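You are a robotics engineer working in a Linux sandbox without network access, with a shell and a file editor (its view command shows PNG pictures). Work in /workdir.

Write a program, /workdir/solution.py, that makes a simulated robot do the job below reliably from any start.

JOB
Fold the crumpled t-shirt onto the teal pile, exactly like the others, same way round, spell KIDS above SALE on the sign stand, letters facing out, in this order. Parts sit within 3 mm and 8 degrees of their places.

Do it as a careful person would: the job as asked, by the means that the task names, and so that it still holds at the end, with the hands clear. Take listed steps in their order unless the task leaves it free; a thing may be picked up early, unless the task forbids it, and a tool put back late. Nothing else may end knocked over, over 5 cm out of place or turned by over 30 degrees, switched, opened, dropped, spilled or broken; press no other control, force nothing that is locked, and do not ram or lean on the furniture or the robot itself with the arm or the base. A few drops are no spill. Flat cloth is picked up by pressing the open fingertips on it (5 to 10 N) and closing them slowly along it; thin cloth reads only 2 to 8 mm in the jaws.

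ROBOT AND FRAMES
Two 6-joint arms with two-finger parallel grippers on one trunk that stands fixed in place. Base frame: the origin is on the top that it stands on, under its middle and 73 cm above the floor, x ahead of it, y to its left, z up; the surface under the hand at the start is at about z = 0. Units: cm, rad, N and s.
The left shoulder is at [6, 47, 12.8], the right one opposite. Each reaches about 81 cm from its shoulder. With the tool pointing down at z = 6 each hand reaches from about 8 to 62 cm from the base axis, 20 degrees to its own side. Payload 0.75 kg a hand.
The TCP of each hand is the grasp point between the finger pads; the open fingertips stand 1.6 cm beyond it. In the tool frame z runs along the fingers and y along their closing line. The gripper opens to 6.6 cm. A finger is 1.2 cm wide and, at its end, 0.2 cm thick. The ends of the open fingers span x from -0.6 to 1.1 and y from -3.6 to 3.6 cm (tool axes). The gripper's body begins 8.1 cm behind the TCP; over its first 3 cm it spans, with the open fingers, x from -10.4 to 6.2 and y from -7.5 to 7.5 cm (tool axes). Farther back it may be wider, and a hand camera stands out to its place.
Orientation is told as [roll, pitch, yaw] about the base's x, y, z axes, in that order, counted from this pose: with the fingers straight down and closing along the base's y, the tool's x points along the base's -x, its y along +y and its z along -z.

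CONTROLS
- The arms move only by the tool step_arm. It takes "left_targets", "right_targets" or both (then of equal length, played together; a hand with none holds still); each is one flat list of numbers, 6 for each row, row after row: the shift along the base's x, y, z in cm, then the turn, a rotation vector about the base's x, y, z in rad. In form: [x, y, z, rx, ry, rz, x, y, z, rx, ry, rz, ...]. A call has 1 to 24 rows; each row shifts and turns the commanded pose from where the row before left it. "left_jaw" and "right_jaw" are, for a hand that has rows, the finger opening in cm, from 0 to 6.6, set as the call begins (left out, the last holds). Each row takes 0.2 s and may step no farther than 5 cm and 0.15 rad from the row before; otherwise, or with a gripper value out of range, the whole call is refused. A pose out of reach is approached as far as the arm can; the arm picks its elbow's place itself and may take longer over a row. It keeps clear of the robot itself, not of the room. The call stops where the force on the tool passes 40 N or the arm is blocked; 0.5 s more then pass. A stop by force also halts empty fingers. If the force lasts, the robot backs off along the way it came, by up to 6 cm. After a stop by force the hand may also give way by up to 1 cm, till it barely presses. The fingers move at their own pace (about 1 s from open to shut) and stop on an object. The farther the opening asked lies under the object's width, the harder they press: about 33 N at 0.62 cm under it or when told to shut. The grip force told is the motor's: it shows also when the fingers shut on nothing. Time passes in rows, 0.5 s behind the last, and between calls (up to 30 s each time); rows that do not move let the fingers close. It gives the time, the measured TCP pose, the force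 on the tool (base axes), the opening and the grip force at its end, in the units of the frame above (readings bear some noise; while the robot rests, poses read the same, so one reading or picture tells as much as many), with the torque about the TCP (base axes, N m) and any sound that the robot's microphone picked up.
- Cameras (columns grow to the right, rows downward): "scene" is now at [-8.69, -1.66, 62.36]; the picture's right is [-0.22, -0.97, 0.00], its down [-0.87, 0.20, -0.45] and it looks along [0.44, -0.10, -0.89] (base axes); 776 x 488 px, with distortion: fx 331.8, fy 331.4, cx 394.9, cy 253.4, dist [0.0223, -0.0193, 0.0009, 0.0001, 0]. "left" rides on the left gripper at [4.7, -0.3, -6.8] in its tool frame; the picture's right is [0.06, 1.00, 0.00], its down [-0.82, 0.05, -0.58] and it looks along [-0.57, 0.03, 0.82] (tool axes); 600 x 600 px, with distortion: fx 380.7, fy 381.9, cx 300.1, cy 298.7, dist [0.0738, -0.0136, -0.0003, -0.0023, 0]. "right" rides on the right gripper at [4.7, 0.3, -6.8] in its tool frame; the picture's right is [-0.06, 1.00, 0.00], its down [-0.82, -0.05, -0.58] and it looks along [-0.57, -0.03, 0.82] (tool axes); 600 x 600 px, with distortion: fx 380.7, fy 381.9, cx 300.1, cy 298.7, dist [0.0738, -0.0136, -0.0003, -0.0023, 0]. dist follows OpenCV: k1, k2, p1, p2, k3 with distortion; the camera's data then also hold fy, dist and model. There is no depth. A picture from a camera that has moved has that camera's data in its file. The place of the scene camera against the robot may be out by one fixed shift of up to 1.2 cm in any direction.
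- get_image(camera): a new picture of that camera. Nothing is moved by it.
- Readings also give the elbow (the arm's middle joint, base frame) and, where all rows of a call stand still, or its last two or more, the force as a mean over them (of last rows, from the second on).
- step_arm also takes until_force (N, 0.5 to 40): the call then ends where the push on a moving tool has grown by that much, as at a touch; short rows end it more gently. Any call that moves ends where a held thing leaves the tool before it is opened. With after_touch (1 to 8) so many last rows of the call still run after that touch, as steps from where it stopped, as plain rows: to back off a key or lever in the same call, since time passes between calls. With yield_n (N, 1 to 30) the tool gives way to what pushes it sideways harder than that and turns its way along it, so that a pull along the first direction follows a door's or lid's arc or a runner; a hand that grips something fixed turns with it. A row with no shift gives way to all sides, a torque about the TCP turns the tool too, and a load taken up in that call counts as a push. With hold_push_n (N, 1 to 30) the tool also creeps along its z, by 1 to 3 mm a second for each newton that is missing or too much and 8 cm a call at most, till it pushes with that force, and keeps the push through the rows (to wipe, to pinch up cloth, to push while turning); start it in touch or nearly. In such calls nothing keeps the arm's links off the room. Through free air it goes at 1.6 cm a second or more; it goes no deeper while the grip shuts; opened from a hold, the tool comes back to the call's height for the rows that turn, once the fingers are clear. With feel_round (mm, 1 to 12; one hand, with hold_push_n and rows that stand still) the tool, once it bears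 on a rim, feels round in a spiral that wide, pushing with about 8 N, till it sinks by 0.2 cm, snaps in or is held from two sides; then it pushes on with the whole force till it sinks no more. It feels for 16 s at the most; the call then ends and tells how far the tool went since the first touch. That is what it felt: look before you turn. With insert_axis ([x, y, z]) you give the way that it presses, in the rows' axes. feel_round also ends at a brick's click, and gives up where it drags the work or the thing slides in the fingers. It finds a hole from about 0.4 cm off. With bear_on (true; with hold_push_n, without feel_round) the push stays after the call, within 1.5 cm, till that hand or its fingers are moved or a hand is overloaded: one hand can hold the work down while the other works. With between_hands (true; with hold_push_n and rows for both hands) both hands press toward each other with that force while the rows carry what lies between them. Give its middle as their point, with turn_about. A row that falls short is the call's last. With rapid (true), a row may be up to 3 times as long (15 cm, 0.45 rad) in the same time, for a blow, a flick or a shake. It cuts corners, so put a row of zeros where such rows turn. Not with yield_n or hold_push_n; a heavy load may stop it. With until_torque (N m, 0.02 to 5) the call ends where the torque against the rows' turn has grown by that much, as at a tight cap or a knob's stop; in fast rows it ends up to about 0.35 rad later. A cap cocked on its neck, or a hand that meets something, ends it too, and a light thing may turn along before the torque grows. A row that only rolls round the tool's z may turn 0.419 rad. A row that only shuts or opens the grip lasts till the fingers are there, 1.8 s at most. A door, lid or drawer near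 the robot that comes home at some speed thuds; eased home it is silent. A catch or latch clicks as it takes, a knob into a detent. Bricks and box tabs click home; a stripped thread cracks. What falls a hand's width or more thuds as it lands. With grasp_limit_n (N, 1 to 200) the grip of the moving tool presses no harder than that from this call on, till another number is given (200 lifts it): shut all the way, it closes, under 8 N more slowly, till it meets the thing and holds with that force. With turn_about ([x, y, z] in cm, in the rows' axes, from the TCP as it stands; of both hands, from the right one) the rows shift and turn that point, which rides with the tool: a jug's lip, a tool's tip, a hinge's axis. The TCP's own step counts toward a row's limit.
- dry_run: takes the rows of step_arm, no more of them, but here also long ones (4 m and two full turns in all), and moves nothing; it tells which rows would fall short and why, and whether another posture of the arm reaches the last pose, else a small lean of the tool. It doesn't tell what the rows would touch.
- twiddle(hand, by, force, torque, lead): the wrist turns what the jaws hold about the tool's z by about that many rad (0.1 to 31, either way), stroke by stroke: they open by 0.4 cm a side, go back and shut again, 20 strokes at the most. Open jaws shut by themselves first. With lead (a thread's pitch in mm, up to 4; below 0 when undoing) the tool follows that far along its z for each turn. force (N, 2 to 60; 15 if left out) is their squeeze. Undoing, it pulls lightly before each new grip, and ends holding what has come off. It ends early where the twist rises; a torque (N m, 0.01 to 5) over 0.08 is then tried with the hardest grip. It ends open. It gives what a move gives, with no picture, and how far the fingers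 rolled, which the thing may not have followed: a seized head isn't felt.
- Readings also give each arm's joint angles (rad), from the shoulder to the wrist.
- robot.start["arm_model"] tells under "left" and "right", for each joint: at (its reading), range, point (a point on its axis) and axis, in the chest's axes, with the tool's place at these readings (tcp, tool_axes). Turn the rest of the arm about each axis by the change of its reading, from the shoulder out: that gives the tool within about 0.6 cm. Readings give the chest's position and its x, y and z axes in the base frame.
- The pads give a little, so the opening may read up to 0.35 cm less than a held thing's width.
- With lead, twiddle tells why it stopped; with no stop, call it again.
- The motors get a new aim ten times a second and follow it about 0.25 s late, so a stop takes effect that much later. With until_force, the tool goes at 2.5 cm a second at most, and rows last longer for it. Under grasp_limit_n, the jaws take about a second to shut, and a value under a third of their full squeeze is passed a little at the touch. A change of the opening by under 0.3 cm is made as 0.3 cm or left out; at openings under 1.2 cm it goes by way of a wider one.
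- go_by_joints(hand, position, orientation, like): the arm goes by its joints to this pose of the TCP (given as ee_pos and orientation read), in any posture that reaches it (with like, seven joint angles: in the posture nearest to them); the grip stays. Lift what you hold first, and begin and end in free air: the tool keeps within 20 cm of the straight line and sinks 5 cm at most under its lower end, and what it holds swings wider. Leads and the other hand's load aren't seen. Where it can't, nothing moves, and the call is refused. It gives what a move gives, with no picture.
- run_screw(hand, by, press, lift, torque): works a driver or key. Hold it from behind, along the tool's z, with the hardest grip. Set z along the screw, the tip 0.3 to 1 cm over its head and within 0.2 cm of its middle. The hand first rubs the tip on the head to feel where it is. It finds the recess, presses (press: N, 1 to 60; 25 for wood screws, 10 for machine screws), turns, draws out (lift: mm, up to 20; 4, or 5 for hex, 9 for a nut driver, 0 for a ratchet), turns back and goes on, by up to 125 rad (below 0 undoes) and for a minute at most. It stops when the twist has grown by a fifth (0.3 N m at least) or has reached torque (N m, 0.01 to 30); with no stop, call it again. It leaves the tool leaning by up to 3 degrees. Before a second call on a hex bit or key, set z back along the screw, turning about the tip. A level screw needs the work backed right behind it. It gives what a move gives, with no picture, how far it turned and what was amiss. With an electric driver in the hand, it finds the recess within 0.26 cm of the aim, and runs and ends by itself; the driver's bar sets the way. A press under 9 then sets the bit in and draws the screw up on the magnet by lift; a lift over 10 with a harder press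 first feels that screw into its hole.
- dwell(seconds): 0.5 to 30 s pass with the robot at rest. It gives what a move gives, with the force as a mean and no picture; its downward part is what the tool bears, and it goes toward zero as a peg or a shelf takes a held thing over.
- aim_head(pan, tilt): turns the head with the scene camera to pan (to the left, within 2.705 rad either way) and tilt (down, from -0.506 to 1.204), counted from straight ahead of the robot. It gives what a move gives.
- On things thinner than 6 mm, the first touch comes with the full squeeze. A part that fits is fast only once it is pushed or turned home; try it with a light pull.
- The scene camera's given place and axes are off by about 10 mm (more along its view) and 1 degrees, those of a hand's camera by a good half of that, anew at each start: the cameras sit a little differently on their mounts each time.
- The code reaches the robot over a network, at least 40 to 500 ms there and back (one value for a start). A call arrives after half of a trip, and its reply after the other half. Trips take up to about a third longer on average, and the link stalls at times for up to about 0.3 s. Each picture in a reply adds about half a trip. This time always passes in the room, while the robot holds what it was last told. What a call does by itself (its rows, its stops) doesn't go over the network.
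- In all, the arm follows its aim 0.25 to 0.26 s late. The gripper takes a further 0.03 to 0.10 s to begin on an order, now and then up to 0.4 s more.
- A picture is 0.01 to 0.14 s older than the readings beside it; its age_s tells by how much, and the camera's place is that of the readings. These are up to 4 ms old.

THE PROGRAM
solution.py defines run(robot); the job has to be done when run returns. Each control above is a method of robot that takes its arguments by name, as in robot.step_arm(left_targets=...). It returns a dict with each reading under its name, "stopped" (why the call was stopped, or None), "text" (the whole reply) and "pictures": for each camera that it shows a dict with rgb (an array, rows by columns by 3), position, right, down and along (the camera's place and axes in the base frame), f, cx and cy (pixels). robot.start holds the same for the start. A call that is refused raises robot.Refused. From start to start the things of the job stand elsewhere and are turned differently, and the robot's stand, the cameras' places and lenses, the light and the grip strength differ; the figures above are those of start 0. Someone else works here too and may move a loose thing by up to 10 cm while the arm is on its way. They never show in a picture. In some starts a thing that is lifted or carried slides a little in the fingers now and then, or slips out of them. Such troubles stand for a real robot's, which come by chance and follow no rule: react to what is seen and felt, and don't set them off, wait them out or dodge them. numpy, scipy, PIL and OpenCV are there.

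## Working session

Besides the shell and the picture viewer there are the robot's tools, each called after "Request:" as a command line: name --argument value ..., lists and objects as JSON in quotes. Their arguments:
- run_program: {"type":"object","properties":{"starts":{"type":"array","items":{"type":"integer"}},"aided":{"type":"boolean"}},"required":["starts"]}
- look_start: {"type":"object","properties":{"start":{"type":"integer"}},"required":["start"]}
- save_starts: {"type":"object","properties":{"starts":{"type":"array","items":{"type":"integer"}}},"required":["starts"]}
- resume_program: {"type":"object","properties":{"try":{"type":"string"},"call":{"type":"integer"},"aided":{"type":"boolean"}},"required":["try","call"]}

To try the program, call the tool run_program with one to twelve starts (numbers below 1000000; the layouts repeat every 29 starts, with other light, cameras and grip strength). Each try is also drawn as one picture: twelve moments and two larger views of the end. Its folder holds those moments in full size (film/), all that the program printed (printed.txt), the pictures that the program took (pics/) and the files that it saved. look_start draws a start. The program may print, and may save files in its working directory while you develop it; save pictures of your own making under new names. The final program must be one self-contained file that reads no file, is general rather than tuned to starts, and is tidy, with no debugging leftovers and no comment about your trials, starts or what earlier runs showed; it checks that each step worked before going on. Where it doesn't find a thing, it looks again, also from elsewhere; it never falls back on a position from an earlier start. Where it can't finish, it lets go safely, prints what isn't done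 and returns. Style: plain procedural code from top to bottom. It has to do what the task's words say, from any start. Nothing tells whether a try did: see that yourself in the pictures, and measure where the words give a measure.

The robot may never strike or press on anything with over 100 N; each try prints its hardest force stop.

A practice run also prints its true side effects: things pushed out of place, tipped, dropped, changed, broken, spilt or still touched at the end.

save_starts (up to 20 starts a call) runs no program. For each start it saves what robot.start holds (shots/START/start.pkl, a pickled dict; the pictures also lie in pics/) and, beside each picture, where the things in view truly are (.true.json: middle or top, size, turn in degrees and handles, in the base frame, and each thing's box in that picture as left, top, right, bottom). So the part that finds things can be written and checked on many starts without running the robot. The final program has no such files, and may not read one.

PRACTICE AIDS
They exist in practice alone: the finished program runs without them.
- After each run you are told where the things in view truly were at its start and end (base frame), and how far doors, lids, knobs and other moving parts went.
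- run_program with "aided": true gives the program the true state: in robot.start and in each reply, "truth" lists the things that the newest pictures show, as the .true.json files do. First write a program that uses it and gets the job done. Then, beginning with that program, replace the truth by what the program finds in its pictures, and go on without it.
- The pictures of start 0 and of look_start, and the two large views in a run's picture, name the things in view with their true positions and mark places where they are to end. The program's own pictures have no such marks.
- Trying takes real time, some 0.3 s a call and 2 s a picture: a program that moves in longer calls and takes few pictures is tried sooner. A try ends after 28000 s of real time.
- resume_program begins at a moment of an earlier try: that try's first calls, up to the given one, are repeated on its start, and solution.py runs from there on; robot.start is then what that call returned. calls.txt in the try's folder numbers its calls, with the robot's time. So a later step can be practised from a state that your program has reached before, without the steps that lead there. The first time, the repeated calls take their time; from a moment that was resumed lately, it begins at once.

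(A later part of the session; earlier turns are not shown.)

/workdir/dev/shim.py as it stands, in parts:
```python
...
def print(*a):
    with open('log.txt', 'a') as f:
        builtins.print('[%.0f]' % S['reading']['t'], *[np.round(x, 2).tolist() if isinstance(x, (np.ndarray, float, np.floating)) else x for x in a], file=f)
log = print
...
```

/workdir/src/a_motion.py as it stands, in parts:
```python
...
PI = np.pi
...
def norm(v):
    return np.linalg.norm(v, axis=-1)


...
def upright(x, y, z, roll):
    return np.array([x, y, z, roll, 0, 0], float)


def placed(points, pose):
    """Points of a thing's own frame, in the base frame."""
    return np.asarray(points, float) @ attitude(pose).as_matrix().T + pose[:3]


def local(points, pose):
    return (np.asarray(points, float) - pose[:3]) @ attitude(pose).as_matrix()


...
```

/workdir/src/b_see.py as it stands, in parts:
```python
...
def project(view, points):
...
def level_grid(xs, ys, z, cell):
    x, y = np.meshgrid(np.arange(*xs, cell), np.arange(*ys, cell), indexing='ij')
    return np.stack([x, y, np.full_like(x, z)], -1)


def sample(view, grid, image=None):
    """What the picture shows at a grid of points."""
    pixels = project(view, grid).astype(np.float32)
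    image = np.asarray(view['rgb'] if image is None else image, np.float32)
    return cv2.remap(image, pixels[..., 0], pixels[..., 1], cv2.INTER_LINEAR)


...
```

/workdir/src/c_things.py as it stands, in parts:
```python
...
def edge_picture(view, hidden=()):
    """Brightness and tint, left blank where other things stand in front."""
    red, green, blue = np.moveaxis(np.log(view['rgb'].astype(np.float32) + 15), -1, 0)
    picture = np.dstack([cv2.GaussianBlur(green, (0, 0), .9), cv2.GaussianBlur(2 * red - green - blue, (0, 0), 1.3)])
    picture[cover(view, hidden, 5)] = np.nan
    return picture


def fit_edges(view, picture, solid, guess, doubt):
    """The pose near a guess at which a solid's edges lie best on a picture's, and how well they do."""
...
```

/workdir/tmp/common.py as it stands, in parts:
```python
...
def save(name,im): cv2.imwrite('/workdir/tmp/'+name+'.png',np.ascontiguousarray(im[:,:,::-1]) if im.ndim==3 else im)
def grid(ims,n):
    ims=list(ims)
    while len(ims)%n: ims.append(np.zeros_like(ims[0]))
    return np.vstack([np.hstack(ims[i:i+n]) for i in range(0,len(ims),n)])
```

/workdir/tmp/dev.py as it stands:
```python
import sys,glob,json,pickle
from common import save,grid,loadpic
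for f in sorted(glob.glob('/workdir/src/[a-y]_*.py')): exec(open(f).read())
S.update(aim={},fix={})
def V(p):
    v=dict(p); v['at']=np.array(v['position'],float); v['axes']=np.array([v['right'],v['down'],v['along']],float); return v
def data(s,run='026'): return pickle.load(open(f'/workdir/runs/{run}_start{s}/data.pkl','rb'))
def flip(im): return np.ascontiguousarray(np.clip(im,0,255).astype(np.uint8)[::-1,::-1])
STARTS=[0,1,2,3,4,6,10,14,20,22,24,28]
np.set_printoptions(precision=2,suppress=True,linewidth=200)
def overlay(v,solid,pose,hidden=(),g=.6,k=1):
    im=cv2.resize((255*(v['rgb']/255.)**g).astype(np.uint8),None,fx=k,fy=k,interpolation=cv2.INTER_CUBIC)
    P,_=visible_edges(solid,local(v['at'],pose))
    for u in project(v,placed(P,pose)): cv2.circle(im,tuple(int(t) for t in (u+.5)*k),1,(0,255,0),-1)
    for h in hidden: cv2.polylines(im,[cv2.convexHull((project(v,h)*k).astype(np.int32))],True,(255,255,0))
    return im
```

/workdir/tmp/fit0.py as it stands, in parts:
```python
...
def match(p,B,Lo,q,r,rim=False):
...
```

```bash
cd /workdir/tmp; python - <<'E'
from dev import *
D=data(0); print([(d['tag'],d['cam']) for d in D])
for t in D[0]['truth']:
    if 'block' in t['name'] or 'stand' in t['name'] or 'tray' in t['name']: print({k:v for k,v in t.items() if k!='box'})
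ims=[]
for s in (0,4):
    D=data(s)
    ims+=[d['pic']['rgb'] for d in D if d['cam']=='right'][:3]
save('m',grid(ims,3))
E
```

```text
[('park', 'scene'), ('cal', 'scene'), ('cal', 'scene'), ('cal', 'scene'), ('high', 'left'), ('high', 'right'), ('mid', 'left'), ('mid', 'right'), ('low', 'left'), ('low', 'right'), ('low', 'left'), ('low', 'right'), ('low', 'left'), ('low', 'right'), ('low', 'left'), ('low', 'right')]
{'name': 'sign stand', 'centre': [34.4, 29.4, 2.7], 'size': [13.6, 9.2, 5.3], 'yaw': 163.0, 'tilt': 0, 'foot_top_z': [0.0, 5.3]}
{'name': 'letter block', 'centre': [39.9, -30.4, 2.0], 'size': [2.4, 2.2, 3.0], 'yaw': -87.0, 'tilt': 0, 'foot_top_z': [0.5, 3.5]}
{'name': 'letter block', 'centre': [33.1, -35.6, 2.0], 'size': [2.4, 2.2, 3.0], 'yaw': -87.0, 'tilt': 0, 'foot_top_z': [0.5, 3.5]}
{'name': 'letter block', 'centre': [39.9, -40.8, 2.0], 'size': [2.4, 2.2, 3.0], 'yaw': -99.0, 'tilt': 0, 'foot_top_z': [0.5, 3.5]}
{'name': 'letter block', 'centre': [33.1, -25.2, 2.0], 'size': [2.4, 2.2, 3.0], 'yaw': -83.0, 'tilt': 0, 'foot_top_z': [0.5, 3.5]}
{'name': 'letter block', 'centre': [27.0, -39.8, 1.5], 'size': [2.4, 2.2, 3.0], 'yaw': -26.0, 'tilt': 0, 'foot_top_z': [0.0, 3.0]}
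{'name': 'letter block', 'centre': [39.3, -36.9, 2.0], 'size': [2.4, 2.2, 3.0], 'yaw': -88.0, 'tilt': 0, 'foot_top_z': [0.5, 3.5]}
{'name': 'letter block', 'centre': [33.1, -30.4, 2.0], 'size': [2.4, 2.2, 3.0], 'yaw': -99.0, 'tilt': 0, 'foot_top_z': [0.5, 3.5]}
{'name': 'letter block', 'centre': [39.9, -25.2, 2.0], 'size': [2.4, 2.2, 3.0], 'yaw': -99.0, 'tilt': 0, 'foot_top_z': [0.5, 3.5]}
{'name': 'letter tray', 'centre': [36.5, -33.0, 0.6], 'size': [22.0, 14.0, 1.1], 'yaw': -90.0, 'tilt': 0, 'foot_top_z': [0.0, 1.1]}
```

View /workdir/tmp/m.png

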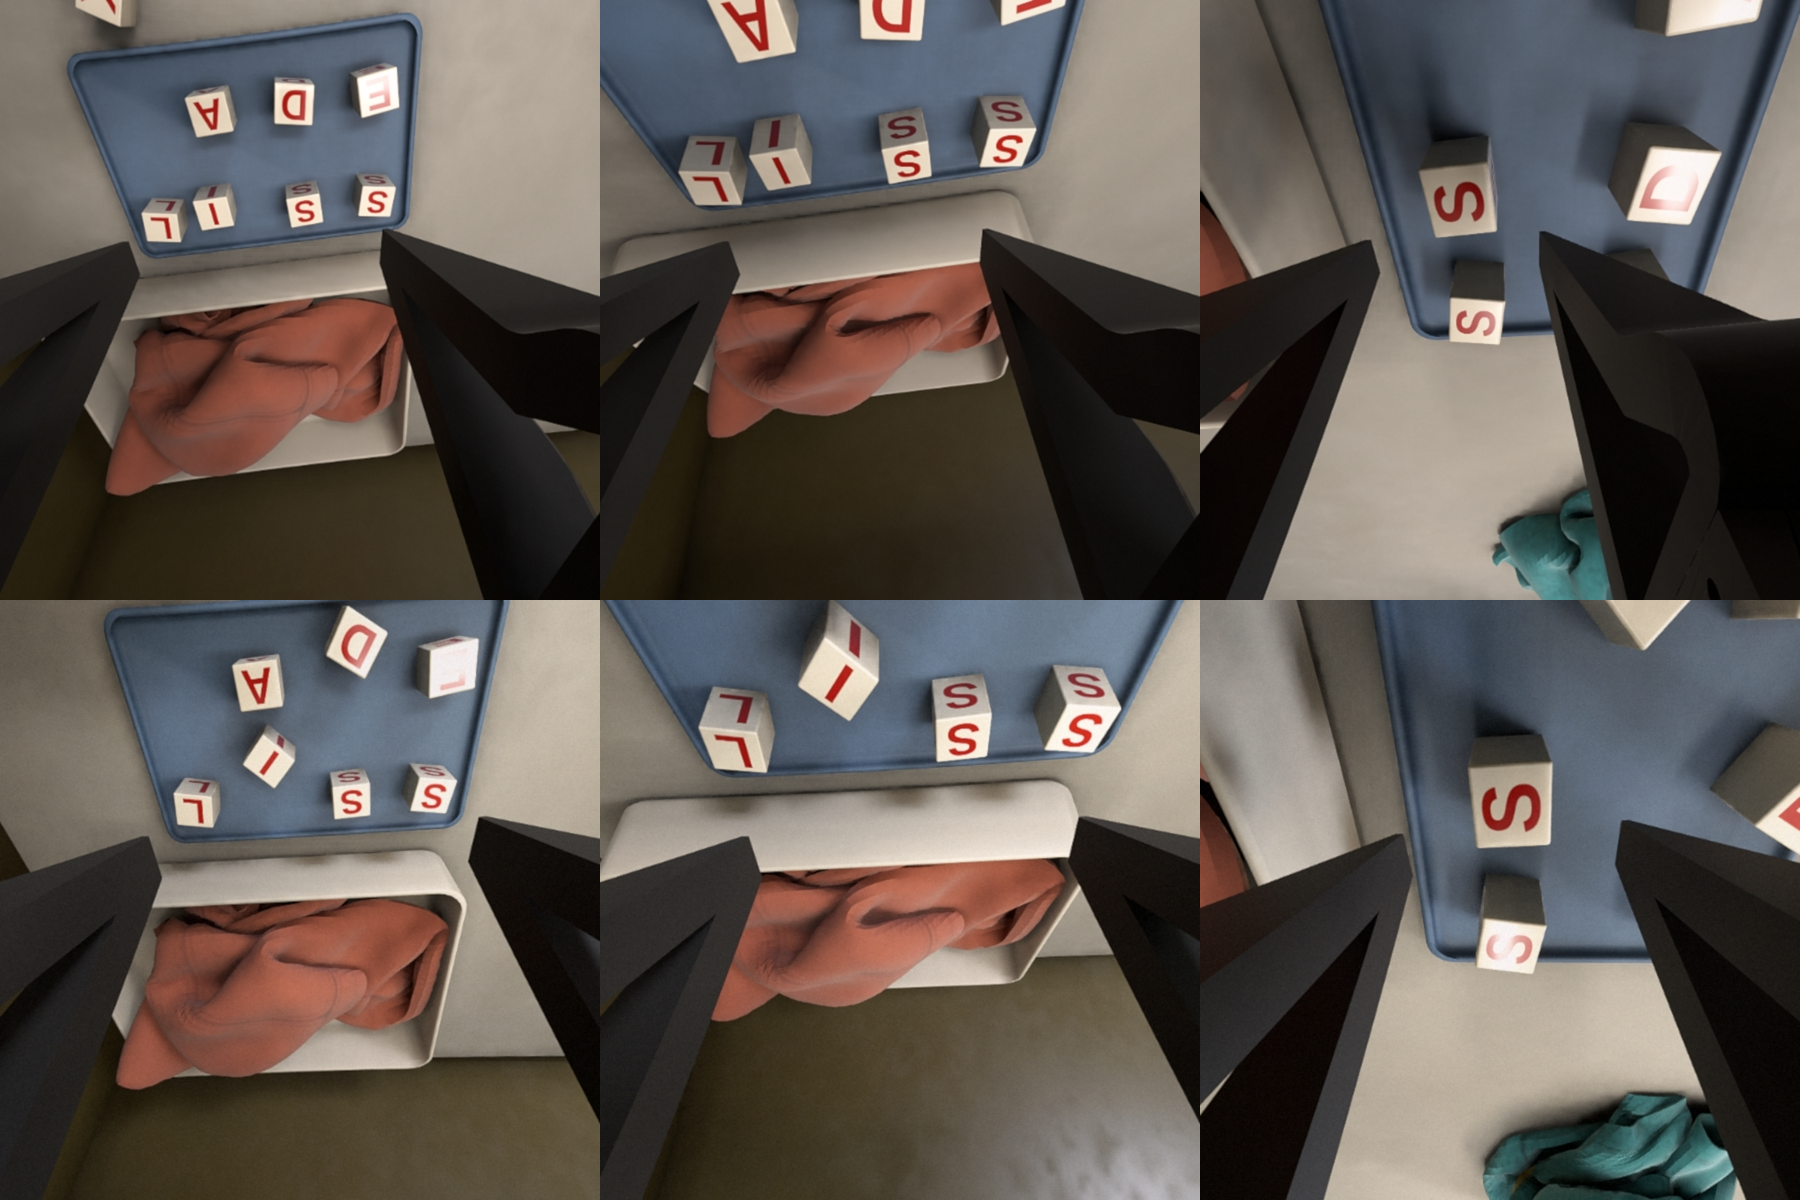

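```bash
cd /workdir/tmp; cat > b1.py <<'E'
from dev import *
BLOCK=[((-1.2,1.2),(-1.1,1.1),(0,3))]
ims=[]
for s in (0,4,6):
    D=data(s); T=[t for t in D[0]['truth'] if t['name']=='letter block']
    for d in D:
        if d['cam']!='right' or d['tag']=='high': continue
        v=V(d['pic']); P=edge_picture(v)
        for k,t in enumerate(T):
            g=upright(*t['centre'][:2],t['foot_top_z'][0],np.radians(t['yaw'])+PI)
            u=project(v,placed([0,0,3],g))
            if not(60<u[0]<540 and 50<u[1]<260) : continue
            p,m=fit_edges(v,P,BLOCK,g,np.array([.7,.7,.4,.06,.05,.05]))
            if m<.6: continue
            top=sample(v,placed(level_grid((-1.5,1.5),(-1.5,1.5),3,.02),p))
            G=level_grid((-1.5,1.5),(0,3),0,.02); F=np.stack([G[...,0],G[...,2]+1.1,G[...,1]],-1)
            fr=sample(v,placed(F,p))
            a=np.clip(top,0,255).astype(np.uint8).transpose(1,0,2)[:,::-1]; b=np.clip(fr,0,255).astype(np.uint8).transpose(1,0,2)[::-1,::-1]
            im=np.ascontiguousarray(np.vstack([a,b]) if local(v['at'],p)[1]>4 else np.vstack([a,0*b]))
            for i in (25,75,125):
                for j in (25,75,125,175,225,275): cv2.circle(im,(i,j),1,(0,0,255),-1)
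            cv2.putText(im,f'{s}:{k} {m:.2f}',(2,12),0,.45,(255,255,0)); ims.append((k,norm(v['at']-p[:3]),im))
ims.sort(key=lambda a:a[:2]); out=[]
for k in range(8):
    L=[a[2] for a in ims if a[0]==k]
    F=[i for i in L if i[200:].sum()>3000]
    out+=(L[:2]+F[-1:]+3*[np.zeros((300,150,3),np.uint8)])[:3]
save('m',grid(out,12))
E
python b1.py
```

```text
(no output)
```

View /workdir/tmp/m.png

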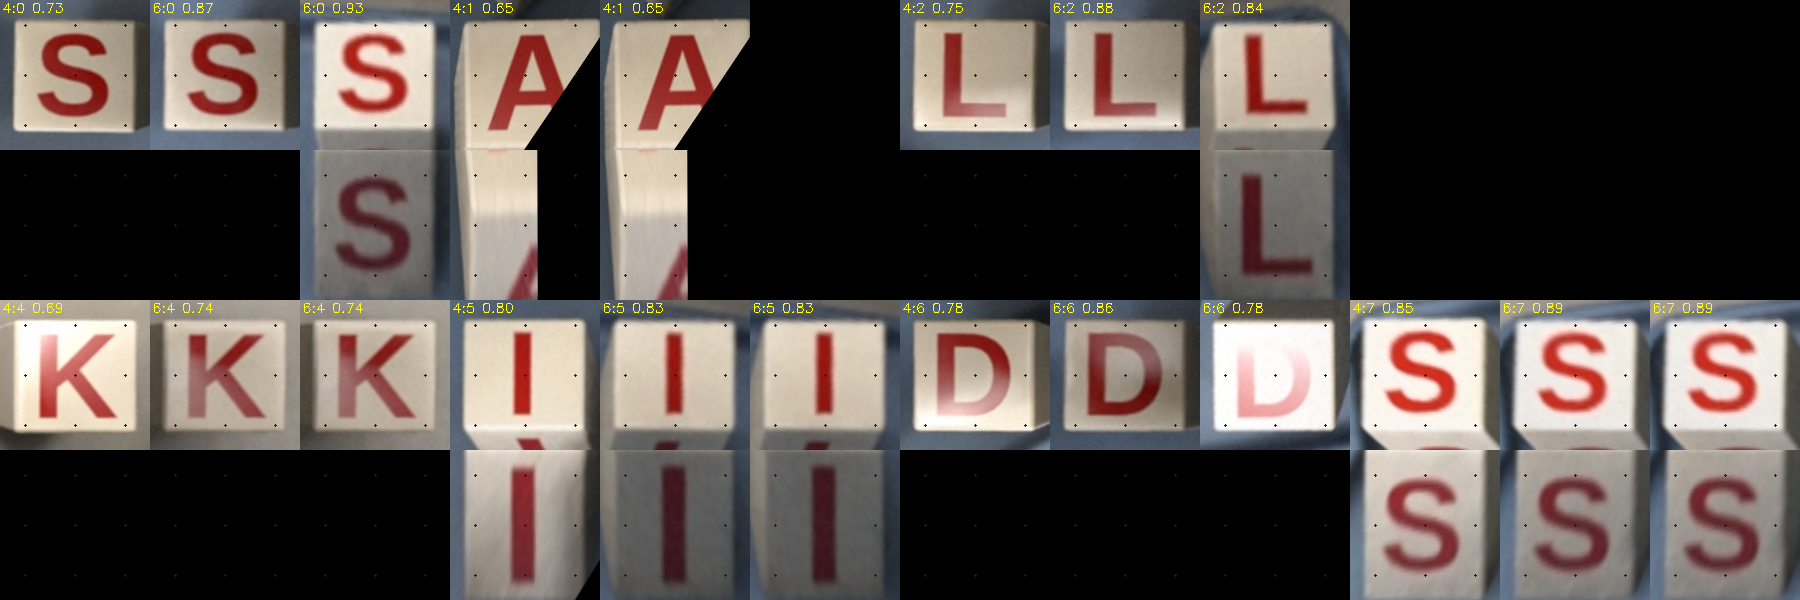

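```bash
cd /workdir/tmp; python - <<'E'
import re,numpy as np
for s in (0,4,10):
    out=[]
    for l in open(f'/workdir/runs/026_start{s}/log.txt'):
        m=re.match(r'\[\d+\] (before|after1|after2) right (\[.*?\]).*aim (\[.*?\])',l)
        if m:
            p=np.array(eval(m[2])); a=np.array(eval(m[3])); out.append(str(np.round((p[:3]-a)*10).astype(int).tolist()).replace(' ','')+('\n' if m[1]=='after2' else ' '))
    print(s); print(''.join(out))
E
grep -m2 -A12 "" ../runs/026_start0/printed.txt | cut -c1-200 | head; python - <<'E'
import glob,json,numpy as np
# where loose blocks lie relative to the tray, and yaws
rows=[]
for f in sorted(glob.glob('/workdir/shots/*/pics/*scene.true.json')):
    T=json.load(open(f)); T=T if isinstance(T,list) else T['things']
    tr=[t for t in T if t['name']=='letter tray']
    if not tr: continue
    b=[t for t in T if t['name']=='letter block']
    rows.append((int(f.split('/')[3]),tr[0]['centre'][:2],[(t['centre'][:2],t['yaw']) for t in b if t['foot_top_z'][0]<.2],len(b),sum(abs(t['yaw']+90)>25 for t in b)))
for r in sorted(rows): print(str(r).replace(' ',''),end=' ')
E
```

```text
0
[-2,1,0] [0,0,1] [0,0,1]
[2,2,-5] [1,1,0] [0,0,1]
[0,-2,8] [0,-1,3] [0,0,0]
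[-4,-3,-5] [1,1,0] [1,1,0]

4
[-4,-1,0] [0,0,0] [0,0,0]
[2,1,3] [1,1,0] [0,-1,-1]
[0,-2,-1] [0,0,0] [0,0,0]
[-5,-2,-2] [2,0,0] [2,0,0]

10
[-5,-2,1] [0,0,0] [0,0,0]
[2,2,-2] [0,1,-1] [0,0,0]
[1,-3,5] [0,0,3] [-1,1,0]
[-4,-2,-4] [0,1,0] [1,1,0]

(0,[36.5,-33.0],[([27.0,-39.8],-26.0)],8,1) (1,[36.5,-38.0],[([25.1,-45.0],-104.0)],8,2) (2,[36.5,-38.0],[([25.9,-41.1],-35.0)],8,2) (3,[36.5,-38.0],[([27.8,-43.1],-61.0)],8,1) (4,[36.5,-43.0],[([24.9,-48.5],22.0)],8,3) (5,[36.5,-33.0],[],8,1) (6,[36.5,-43.0],[([25.1,-48.3],51.0)],8,1) (7,[36.5,-43.0],[([25.7,-50.7],-174.0)],8,2) (8,[35.8,-36.1],[([24.6,-42.0],103.0)],8,1) (9,[36.5,-38.0],[([25.6,-36.3],43.0)],8,1) (10,[36.5,-33.0],[([25.6,-35.7],48.0)],8,2) (11,[36.5,-33.0],[([25.6,-32.3],-73.0)],8,1) (12,[36.5,-33.0],[([26.5,-33.1],-10.0)],8,1) (13,[36.5,-38.0],[([25.3,-38.2],-114.0)],8,0) (14,[36.5,-33.0],[],8,0) (15,[36.5,-38.0],[([25.4,-36.2],-174.0)],8,2) (16,[35.1,-41.4],[([26.4,-44.6],115.0)],8,2) (17,[36.5,-33.0],[],8,1) (18,[36.5,-43.0],[([26.8,-43.9],32.0)],8,1) (19,[35.4,-34.4],[([24.8,-36.0],-82.0)],8,1) (20,[31.5,-38.0],[([20.2,-36.5],123.0)],8,1) (21,[36.5,-33.0],[([25.2,-32.1],20.0)],8,1) (22,[36.4,-33.2],[([26.1,-33.6],100.0)],8,1) (23,[36.5,-33.0],[([26.2,-34.0],-130.0)],8,1) (24,[35.7,-41.6],[],8,1) (25,[36.5,-33.0],[([25.2,-34.1],-5.0)],8,1) (26,[36.5,-43.0],[([25.7,-51.0],-146.0)],8,2) (27,[36.1,-32.6],[],8,0) (28,[36.5,-43.0],[([24.8,-49.8],-142.0)],8,3) 
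```

```bash
cd /workdir && ls && wc -l src/*.py && cat src/a_motion.py
```

```text
__pycache__
build.sh
dev
pics
runs
shots
solution.py
src
start0
tmp
  218 src/a_motion.py
  139 src/b_see.py
  154 src/c_things.py
   59 src/d_stand.py
  301 src/e_spread.py
  297 src/f_fold.py
 1168 total
import itertools
import re
import cv2
import numpy as np
from scipy.ndimage import binary_fill_holes, gaussian_filter1d
from scipy.optimize import least_squares, minimize
from scipy.spatial.transform import Rotation as Rot

# Lengths are in cm and angles in rad. A pose is (x, y, z, roll, lean x, lean y): the roll about
# a thing's own z, and the way in which its underside leans from straight down. A hand's fingers
# point along its own -z and close along its y, and its camera rides on its -x side.
LEFT, RIGHT = HANDS = ('left', 'right')
SIDE = {LEFT: 1, RIGHT: -1}
OTHER = {LEFT: RIGHT, RIGHT: LEFT}
SHOULDER = {h: np.array([6., 47. * SIDE[h], 12.8]) for h in HANDS}
PI = np.pi
OPEN = 6.6
S = {}


class Trouble(Exception):
    """A step has not worked."""


# ---------------------------------------------------------------- geometry

def wrap(angle, period=2 * PI):
    return (angle + period / 2) % period - period / 2


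def unit(angle):
    return np.array([np.cos(angle), np.sin(angle)])


def bearing(v):
    return np.arctan2(v[1], v[0])


def turned(points, angle):
    return np.asarray(points, float) @ np.array([unit(angle), unit(angle + PI / 2)])


def norm(v):
    return np.linalg.norm(v, axis=-1)


def attitude(pose):
    return Rot.from_rotvec([pose[5], -pose[4], 0]) * Rot.from_euler('z', pose[3])


def pose_of(point, turn, near):
    down = turn.apply([0, 0, -1])
    lean = unit(bearing(down)) * np.arccos(np.clip(-down[2], -1, 1))
    roll = (attitude([0, 0, 0, 0, *lean]).inv() * turn).as_rotvec()[2]
    return np.r_[point, near + wrap(roll - near), lean]


def upright(x, y, z, roll):
    return np.array([x, y, z, roll, 0, 0], float)


def placed(points, pose):
    """Points of a thing's own frame, in the base frame."""
    return np.asarray(points, float) @ attitude(pose).as_matrix().T + pose[:3]


def local(points, pose):
    return (np.asarray(points, float) - pose[:3]) @ attitude(pose).as_matrix()


def shifted(pose, point, roll=0):
    return np.r_[placed(point, pose), pose[3] + roll, pose[4:]]


# ---------------------------------------------------------------- moving the arms

def azimuth(hand, point):
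    return bearing(np.asarray(point[:2]) - SHOULDER[hand][:2])


def roll_for(hand, point, closing):
    """The roll nearest to the arm's own at which the fingers close along a bearing."""
    return azimuth(hand, point) + wrap(closing - PI / 2 - azimuth(hand, point), PI)


def measured(hand):
    point = S['reading'][hand + '_ee_pos']
    near = S['aim'][hand][3] if hand in S['aim'] else azimuth(hand, point)
    return pose_of(point, Rot.from_euler('xyz', S['reading'][hand + '_orientation']), near)


def width(hand):
    return S['reading'][hand + '_width']


def pointing(lean):
    angle = norm(lean)[..., None]
    return np.concatenate([lean * np.sinc(angle / PI), -np.cos(angle)], -1)


def within_reach(hand, point, leans):
    """Which leans the arm can take at a point, clear of the trunk and with its elbow kept in."""
    fingers = pointing(leans)
    wrist = point - 20 * fingers - SHOULDER[hand]
    span, way = norm(wrist), np.arctan2(wrist[:, 1], wrist[:, 0])
    slope = np.arcsin(wrist[:, 2] / span) + np.arccos(np.minimum((span ** 2 + 30.6 ** 2 - 30 ** 2) / (61.2 * span), 1))
    elbow = 30.6 * np.c_[np.cos(slope) * np.cos(way), np.cos(slope) * np.sin(way), np.sin(slope)]
    forearm = (wrist - elbow) / 30
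    under = np.cross(np.c_[-np.sin(way), np.cos(way), 0 * way], forearm)
    return ((span > 14) & (span < np.interp(point[2], (10, 45), (58.5, 54))) & (wrist[:, 0] > 1.8 + .235 * abs(wrist[:, 1]))
            & (slope > .2) & (elbow[:, 1] + SHOULDER[hand][1] > min(-49, point[1]))
            & ((forearm * fingers).sum(1) > np.cos(2.11)) & ((under * fingers).sum(1) > .1))


def reachable(hand, pose):
    """The pose with the nearest lean that the arm can take."""
    if within_reach(hand, pose[:3], pose[None, 4:])[0]:
        return pose
    lean = pose[4:]
    for span in (2.2, .2, .03):
        leans = lean + np.mgrid[-1:1:61j, -1:1:61j].reshape(2, -1).T * span
        leans = leans[within_reach(hand, pose[:3], leans)]
        if len(leans):
            lean = leans[norm(leans - pose[4:]).argmin()]
    return np.r_[pose[:4], lean]


def tip_at(hand, pose):
    """The pose that brings the fingertips, rather than the TCP, to a place."""
    pose = np.array(pose, float)
    return np.r_[pose[:3] - 1.6 * pointing(reachable(hand, pose)[4:]), pose[3:]]


def fingertip(hand):
    return placed([0, 0, -1.6], measured(hand))


def rows_of(track):
    axes = Rot.concatenate([attitude(pose) for pose in track])
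    return np.c_[np.diff(track[:, :3], axis=0), (axes[1:] * axes[:-1].inv()).as_rotvec()]


def plan(ways, step):
    """Cuts each hand's way into poses one row apart, the hands keeping in time."""
    tracks = {h: S['aim'][h][None] for h in ways}
    for goals in zip(*ways.values()):
        legs = {}
        for h, goal in zip(ways, goals):
            start = tracks[h][-1]
            end = reachable(h, np.r_[goal, [start[3], 0, 0][len(goal) - 3:]].astype(float))
            legs[h] = np.linspace(start, end, 2 + int(max(norm(end[:3] - start[:3]) / 4, norm(end[3:] - start[3:]) / .3)))
        marks = np.linspace(0, 1, max(len(leg) for leg in legs.values()))
        for h, leg in legs.items():
            legs[h] = np.array([reachable(h, p) if 0 < m < 1 else p for m, p in zip(marks, np.linspace(leg[0], leg[-1], len(marks)))])
        effort = [np.maximum(norm(d[:, :3]) / step, (abs(d[:, 3]) ** 2 + norm(d[:, 4:]) ** 2) ** .5 / .135)
                  for d in (np.diff(leg, axis=0) for leg in legs.values())]
        clock = np.r_[0, np.cumsum(np.max(effort, 0) + 1e-6)]
        for count in range(int(np.ceil(clock[-1] - .001)) or 1, 400):
            ticks = np.linspace(0, clock[-1], count + 1)
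            cut = {h: np.array([np.interp(ticks, clock, column) for column in leg.T]).T for h, leg in legs.items()}
            if all(norm(rows_of(c)[:, 3:]).max() < .149 for c in cut.values()):
                break
        tracks = {h: np.r_[tracks[h], cut[h][1:]] for h in ways}
    return tracks


def send(rows, jaw=None, **options):
    for h in rows:
        options[h + '_targets'] = [float(v) for v in np.ravel(rows[h])]
        if jaw is not None:
            options[h + '_jaw'] = jaw
    S['reading'] = S['robot'].step_arm(**options)
    return S['reading']


def follow(ways, step=4.5, jaw=None, detours=5, **options):
    """Takes the hands through their poses. False where they were stopped or fell short."""
    tracks = plan(ways, step)
    last = len(next(iter(tracks.values()))) - 1
    for first in range(0, last, 24):
        reply = send({h: rows_of(tracks[h][first:first + 25]) for h in ways}, jaw, **options)
        short = re.search(r'as far as the arm can: row (\d+)', reply['text'])
        if reply['stopped'] or short:
            S['aim'].update({h: measured(h) for h in ways})
            done = first + int(short[1]) if short else last
            if reply['stopped'] or done >= last or not detours:
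                return False
            rest = {h: tracks[h][min(done + 2, last):] for h in ways}
            return follow(rest, 4.99, jaw, detours - 1, **options)
    S['aim'].update({h: tracks[h][-1] for h in ways})
    return True


def move(hand, *poses, **options):
    return follow({hand: poses}, **options)


def hold(hands, rows=1, jaw=None, **options):
    return send({h: np.zeros((rows, 6)) for h in hands}, jaw, **options)


def settle(hands, within=.3, tries=2):
    """Makes up for the sag and the friction of the joints."""
    for _ in range(tries):
        miss = {h: np.clip(S['aim'][h][:3] - measured(h)[:3], -2.5, 2.5) for h in hands}
        if max(norm(m) for m in miss.values()) > within:
            send({h: np.r_[miss[h], 0, 0, 0] for h in hands})


def rise(hands, height, **options):
    return follow({h: [S['aim'][h] + [0, 0, max(0, height - S['aim'][h][2]), 0, 0, 0]] for h in hands}, **options)


def park(hands=HANDS):
    """Takes the hands out of the head camera's view of the table."""
    if min(S['aim'][h][2] for h in hands) < 15:
        rise(hands, 16)
    follow({h: [(24, 44 * SIDE[h], 32, 0)] for h in hands})
```

```bash
cd /workdir && cat src/b_see.py src/c_things.py
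```

```text
# ---------------------------------------------------------------- pictures

def look(camera):
    view = dict(S['robot'].get_image(camera=camera)['pictures'][camera])
    view['at'] = np.array(view['position'], float)
    view['axes'] = np.array([view['right'], view['down'], view['along']], float)
    return corrected(view, S['fix'].get(camera, np.zeros(6)))


def corrected(view, fix):
    """The view with its camera shifted and turned, both in the camera's own axes."""
    return dict(view, at=view['at'] + fix[:3] @ view['axes'], axes=Rot.from_rotvec(fix[3:]).as_matrix() @ view['axes'])


def project(view, points):
    local = (np.asarray(points, float) - view['at']) @ view['axes'].T
    x, y = (local[..., i] / np.maximum(local[..., 2], .1) for i in (0, 1))
    k1, k2, p1, p2, _ = view.get('dist', np.zeros(5))
    r2 = np.minimum(x * x + y * y, 2.5)
    radial = 1 + k1 * r2 + k2 * r2 * r2
    u = x * radial + 2 * p1 * x * y + p2 * (r2 + 2 * x * x)
    v = y * radial + p1 * (r2 + 2 * y * y) + 2 * p2 * x * y
    return np.stack([view['f'] * u + view['cx'], view.get('fy', view['f']) * v + view['cy']], -1)


def level_grid(xs, ys, z, cell):
    x, y = np.meshgrid(np.arange(*xs, cell), np.arange(*ys, cell), indexing='ij')
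    return np.stack([x, y, np.full_like(x, z)], -1)


def sample(view, grid, image=None):
    """What the picture shows at a grid of points."""
    pixels = project(view, grid).astype(np.float32)
    image = np.asarray(view['rgb'] if image is None else image, np.float32)
    return cv2.remap(image, pixels[..., 0], pixels[..., 1], cv2.INTER_LINEAR)


def tinted(view, grid=None):
    """Red, green and blue as shares of the table's own, in the picture or at a grid of points."""
    rgb = np.asarray(view['rgb'], np.float32) if grid is None else sample(view, grid)
    return np.moveaxis(rgb / S['table'], -1, 0)


def blobs(mask, least=1):
    """The connected parts of a mask, the largest first."""
    count, labels, stats, _ = cv2.connectedComponentsWithStats(mask.astype(np.uint8))
    return [labels == i for i in 1 + np.argsort(-stats[1:, 4]) if stats[i, 4] >= least]


def solid_part(mask, gap):
    """A mask with its narrow gaps closed and its holes filled."""
    return binary_fill_holes(cv2.morphologyEx(np.uint8(mask), cv2.MORPH_CLOSE, np.ones((gap, gap))))


def corners(box):
    return np.array(list(itertools.product(*box)), float)


def cover(view, shapes, margin=0):
    """The part of the picture that some convex shapes take up, each given by its corners."""
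    mask = np.zeros(view['rgb'].shape[:2], np.uint8)
    for shape in shapes:
        cv2.fillConvexPoly(mask, cv2.convexHull(project(view, shape).astype(np.int32)), 1)
    return cv2.dilate(mask, np.ones((2 * margin + 1,) * 2)) > 0


def finger_shapes(hand):
    gap = width(hand) / 2
    finger = np.r_[corners([(-.5, .5), (gap, gap + .2), (-1.6,)]), corners([(-2.5, 4), (gap, gap + 3), (4,)])]
    return [placed(finger * [1, side, 1], measured(hand)) for side in (1, -1)]


# ---------------------------------------------------------------- setting the cameras right

def camera_fix(view, marks, doubt, noise):
    """The shift and turn of a camera that bring known points onto their pixels."""
    def misses(fix):
        seen = project(corrected(view, fix), [point for point, _ in marks]) - [pixel for _, pixel in marks]
        return np.r_[seen.ravel() / noise, fix / doubt]
    return least_squares(misses, np.zeros(6), loss='soft_l1', f_scale=1.5).x


def fingertip_mark(view, empty, pose):
    """Where the tip of a shut hand shows to the head, found against a picture without the hand."""
    tip = placed([0, 0, -1.6], pose)
    guess = project(view, tip)
    ahead = guess - project(view, pose[:3])
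    green, before = tinted(view)[1], tinted(empty)[1]
    spots = np.argwhere(cv2.blur(1. * ((green < .62 * before) & (green < .5)), (2, 2)) > .7)[:, ::-1] - .5
    spots = spots[norm(spots - guess) < 28]
    if len(spots) < 20:
        return None
    ahead = ahead / norm(ahead)
    reach = spots @ ahead
    pixel = spots[reach > reach.max() - 5].mean(0)
    pixel = pixel + (reach.max() + .5 - pixel @ ahead) * ahead
    return (tip, pixel) if norm(pixel - guess) < 22 else None


def own_fingertip_marks(hand, view):
    """Where the corners of the open fingertips show to the hand's own camera, over the bare table."""
    grey = cv2.GaussianBlur(view['rgb'].mean(2), (0, 0), .8)
    marks = []
    for side in (1, -1):
        tip = np.array([0, side * width(hand) / 2, -1.6])
        middle, inward, near = project(view, placed([tip, tip - [0, side, 0], tip - [1, 0, 0]], measured(hand)))
        inward, near = ((p - middle) / norm(p - middle) for p in (inward, near))
        left, top = middle.astype(int) - 60
        patch = grey[top:top + 120, left:left + 120]
        spots = np.argwhere(blobs(patch < np.percentile(patch, [2, 70]).mean())[0])[:, ::-1] + [left, top]
        for x, way in ((-.5, near + .9 * inward), (.5, inward - .2 * near)):
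            reach = spots @ way
            marks.append((placed(tip + [x, 0, 0], measured(hand)), spots[reach > reach.max() - .7].mean(0)))
    return marks


def calibrate():
    """Sets all three cameras right by where they see the fingertips."""
    S['robot'].aim_head(pan=0, tilt=.95)
    park()
    empty = look('scene')
    S['table'] = np.median(sample(empty, level_grid((10, 60), (-20, 20), 0, 1)), (0, 1))
    marks = []
    for x, y, z, back, inward in ((12, 20, 17, .8, .2), (36, 12, 17, 0, .6), (52, 9, 7, 0, .6)):
        for height in sorted({17, z}, reverse=True):
            follow({h: [(x, y * SIDE[h], height, 0, -back, -inward * SIDE[h])] for h in HANDS}, jaw=0)
        view = look('scene')
        marks += filter(None, [fingertip_mark(view, empty, measured(h)) for h in HANDS])
    if len(marks) < 3:
        raise Trouble('the head camera does not see the hands')
    S['fix']['scene'] = camera_fix(empty, marks, [.9, .9, 1.3, .015, .015, .015], 2)
    follow({h: [(50, 12 * SIDE[h], 8, 0)] for h in HANDS}, jaw=OPEN)
    hold(HANDS, 2, OPEN)
    for hand in HANDS:
        view = look(hand)
        S['fix'][hand] = camera_fix(view, own_fingertip_marks(hand, view), [.5, .5, .6, .008, .008, .008], 1)
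    park()


# ---------------------------------------------------------------- finding rigid things

# A solid is a list of boxes, each given by its spans in x, y and z. The stand and the blocks
# face their own +y, and the pile has its collars toward its own +x.
PITCH = 3.2
TIERS = ((-2.8, 4.6), (2.8, .8))
STAND_OUTLINE = [((-6.8, 6.8), (-4.5, 4.5), (0, .8))] + [((-6.8, 6.8), (y - 1.8, y + 1.8), (0, z + .7)) for y, z in TIERS]
STAND = (STAND_OUTLINE[:1] + [((-6.8, 6.8), (-4.5, -1.1), (.8, 4.6))]
         + [((-6.8, 6.8), (y + dy - .25, y + dy + .25), (z, z + .7)) for y, z in TIERS for dy in (-1.55, 1.55)]
         + [((x - .3, x + .3), (y - 1.3, y + 1.3), (z, z + .44)) for y, z in TIERS for x in np.arange(-2, 3) * PITCH])
PILE = [((-11.2, 9.9), (-9.2, 9.2), (0, 4))]
PILE_TOP = 4.2


def fit_outline(view, mask, solid, guess):
    """The pose on the table at which a solid's outline covers a mask best, and how well it does."""
    corner = np.array([columns.min(), rows.min()]) - 30
    patch = np.pad(mask, 30)[rows.min():rows.max() + 61, columns.min():columns.max() + 61]
    shapes = np.array([corners(box) for box in solid])

    def misfit(place):
        drawn = np.zeros(patch.shape, np.uint8)
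        for pixels in project(view, placed(shapes, upright(*place[:2], 0, place[2]))):
            cv2.fillConvexPoly(drawn, cv2.convexHull(((pixels - corner) * 16).astype(np.int32)), 255, cv2.LINE_AA, 4)
        drawn = drawn / 255
        return 1 - drawn[patch].sum() / (patch.sum() + drawn[~patch].sum())

    simplex = np.array(guess) + np.r_[np.zeros((1, 3)), np.diag([1.2, 1.2, .2])]
    best = minimize(misfit, guess, method='Nelder-Mead', options=dict(initial_simplex=simplex, xatol=.02, fatol=.001))
    return upright(*best.x[:2], 0, wrap(best.x[2])), 1 - best.fun


def visible_edges(solid, eye):
    """Points along those edges of a solid that an eye sees, and the edges' directions."""
    low, high = np.moveaxis(np.array(solid, float), -1, 0)
    points, ways = [], []
    for box in solid:
        for a, b in itertools.combinations(corners(box), 2):
            if np.count_nonzero(a - b) == 1:
                count = max(1, int(norm(b - a) / .25))
                points += list(np.linspace(a, b, 2 * count + 1)[1::2])
                ways += count * [(b - a) / norm(b - a)]
    points, ways = np.array(points)[:, None], np.array(ways)[:, None]
    beside = [points + .02 * (i * np.roll(ways, 1, 2) + j * np.roll(ways, 2, 2)) for i in (-1, 1) for j in (-1, 1)]
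    sharp = sum(((p > low) & (p < high)).all(2).any(1) for p in beside) % 2 == 1
    enter, leave = np.sort([(bound - points) / (eye - points + 1e-9) for bound in (low + .01, high - .01)], 0)
    keep = sharp & ~(leave.min(2) > np.maximum(enter.max(2), 0)).any(1)
    return points[keep, 0], ways[keep, 0]


def edge_picture(view, hidden=()):
    """Brightness and tint, left blank where other things stand in front."""
    red, green, blue = np.moveaxis(np.log(view['rgb'].astype(np.float32) + 15), -1, 0)
    picture = np.dstack([cv2.GaussianBlur(green, (0, 0), .9), cv2.GaussianBlur(2 * red - green - blue, (0, 0), 1.3)])
    picture[cover(view, hidden, 5)] = np.nan
    return picture


def fit_edges(view, picture, solid, guess, doubt):
    """The pose near a guess at which a solid's edges lie best on a picture's, and how well they do."""
    points, ways = visible_edges(solid, local(view['at'], guess))
    offsets, each = np.arange(-70., 71), np.arange(len(points))
    change, seeds = np.zeros(6), np.random.default_rng(0).normal(size=(600, 6)) * [1.3, 1.3, 1, 1, 1, 1]
    for blurs in ((4, 4, 3, 3, 2, 2, 1.5), (2, 1.5, 1.5, 1, 1, 1)):
        pose = guess + change * doubt
        pixels = project(view, placed(points, pose))
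        along = project(view, placed(points + .1 * ways, pose)) - pixels
        normals = along[:, ::-1] * [1, -1] / norm(along)[:, None]
        slopes = np.transpose([((project(view, placed(points, pose + d / 10)) - pixels) * normals).sum(1) * 10 for d in np.diag(doubt)])
        lines = (pixels[:, None] + offsets[:, None] * normals[:, None]).astype(np.float32)
        shades = cv2.remap(picture, lines[..., 0], lines[..., 1], cv2.INTER_LINEAR, borderValue=(np.nan,) * 2)
        steps = norm(np.gradient(shades, axis=1))
        crest = (steps > np.roll(steps, 1, 1)) & (steps >= np.roll(steps, -1, 1))
        edges = np.where(crest, steps ** 2 / (steps ** 2 + .03 ** 2), np.where(np.isnan(steps), .08, 0))
        for blur in blurs:
            weights, sums = (gaussian_filter1d(e, blur, axis=1) * blur * 2.5 for e in (edges * crest, edges * crest * offsets))
            spots = np.clip(np.rint(seeds @ slopes.T) + 70, 0, 140).astype(int)
            firmness = weights[each, spots] @ (slopes[:, :, None] * slopes[:, None]).reshape(-1, 36)
            pulls = sums[each, spots] @ slopes - 4 * blur ** 2 * change
            seeds = np.linalg.solve(firmness.reshape(-1, 6, 6) + 4 * blur ** 2 * np.eye(6), pulls[..., None])[..., 0]
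        scores = (gaussian_filter1d(edges, 1.5, axis=1) * 3.76)[each, spots].sum(1) - ((seeds + change) ** 2).sum(1)
        change = change + seeds[scores.argmax()]
        seeds = np.random.default_rng(0).normal(size=(200, 6)) * .25
    seen = ~np.isnan(steps[:, 70])
    return guess + change * doubt, (scores.max() - .3 * (~seen).sum()) / max(seen.sum(), 40)


def table_blobs(view, mask, areas):
    """The parts of a mask that lie over the table and have a fitting size, each with its middle."""
    grid = level_grid((2, 58), (-30, 66), 2.5, .5)
    for blob in blobs(cv2.medianBlur(mask.astype(np.uint8), 5), 400):
        blob = solid_part(blob, 9)
        cells = grid[sample(view, grid, blob) > .5]
        if areas[0] < len(cells) / 4 < areas[1]:
            yield blob, cells.mean(0)[:2]


def teal(red, green, blue):
    return (red < .8 * green) & (blue < 1.19 * green) & (blue > .93 * green) & (green > .15)


def see_stand(view):
    red, green, _ = tinted(view)
    fits = [fit_outline(view, blob, STAND_OUTLINE, (*middle, turn))
            for blob, middle in table_blobs(view, (green < .58) & (red > 1.1 * green), (90, 240))
            for turn in np.arange(8) * PI / 4]
    pose, match = max(fits, key=lambda fit: fit[1], default=(None, 0))
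    return pose if match > .8 else None


def stand_from_above(hand, guess):
    """The stand's pose as a hand's camera sees it, with all of it in view."""
    view = look(hand)
    picture = edge_picture(view, finger_shapes(hand))
    fits = [fit_edges(view, picture, STAND, shifted(guess, [x, y, 0]), np.array([.7, .7, .5, .06, .05, .05]))
            for x in (-2.4, 0, 2.4) for y in (-2.4, 0, 2.4)]
    best = max(fits, key=lambda fit: fit[1])[0]
    # The pockets repeat, so the edges also fit one pocket along; there the outline takes in bright table.
    poses = [shifted(best, [x, 0, 0]) for x in (0, -PITCH, PITCH)]
    shades = [picture[cover(view, [placed(corners(box), pose) for box in STAND_OUTLINE]), 0] for pose in poses]
    best = poses[np.argmax([np.nansum(np.nanmedian(shades[0]) + .35 - shade) for shade in shades])]
    return fit_edges(view, picture, STAND, best, np.array([.4, .4, .5, .03, .04, .04]))


def see_pile(view, least_y=30, height=4):
    fits = [fit_outline(view, blob, [(*PILE[0][:2], (0, height))], (*middle, 0))
            for blob, middle in table_blobs(view, teal(*tinted(view)), (380, 850)) if middle[1] > least_y]
    pose, match = max(fits, key=lambda fit: fit[1], default=(None, 0))
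    return pose if match > .75 else None


def see_tray(view):
    """The tray's outline on the table."""
    grid = level_grid((8, 58), (-62, 0), 1, .5)
    red, green, blue = tinted(view, grid)
    trays = blobs(cv2.medianBlur(np.uint8((blue > 1.2 * green) & (red < .9 * green) & (green > .15)), 3), 300)
    return cv2.boxPoints(cv2.minAreaRect(grid[trays[0], :2].astype(np.float32))) if trays else None


def find(see, name):
    """Looks for a thing with the head, if need be with the hands away and the head turned."""
    for pan in (0, 0, .25, -.25):
        if pan:
            S['robot'].aim_head(pan=pan, tilt=.95)
        thing = see(look('scene'))
        if pan:
            S['robot'].aim_head(pan=0, tilt=.95)
        if thing is not None:
            return thing
        park()
    raise Trouble('cannot find ' + name)
```

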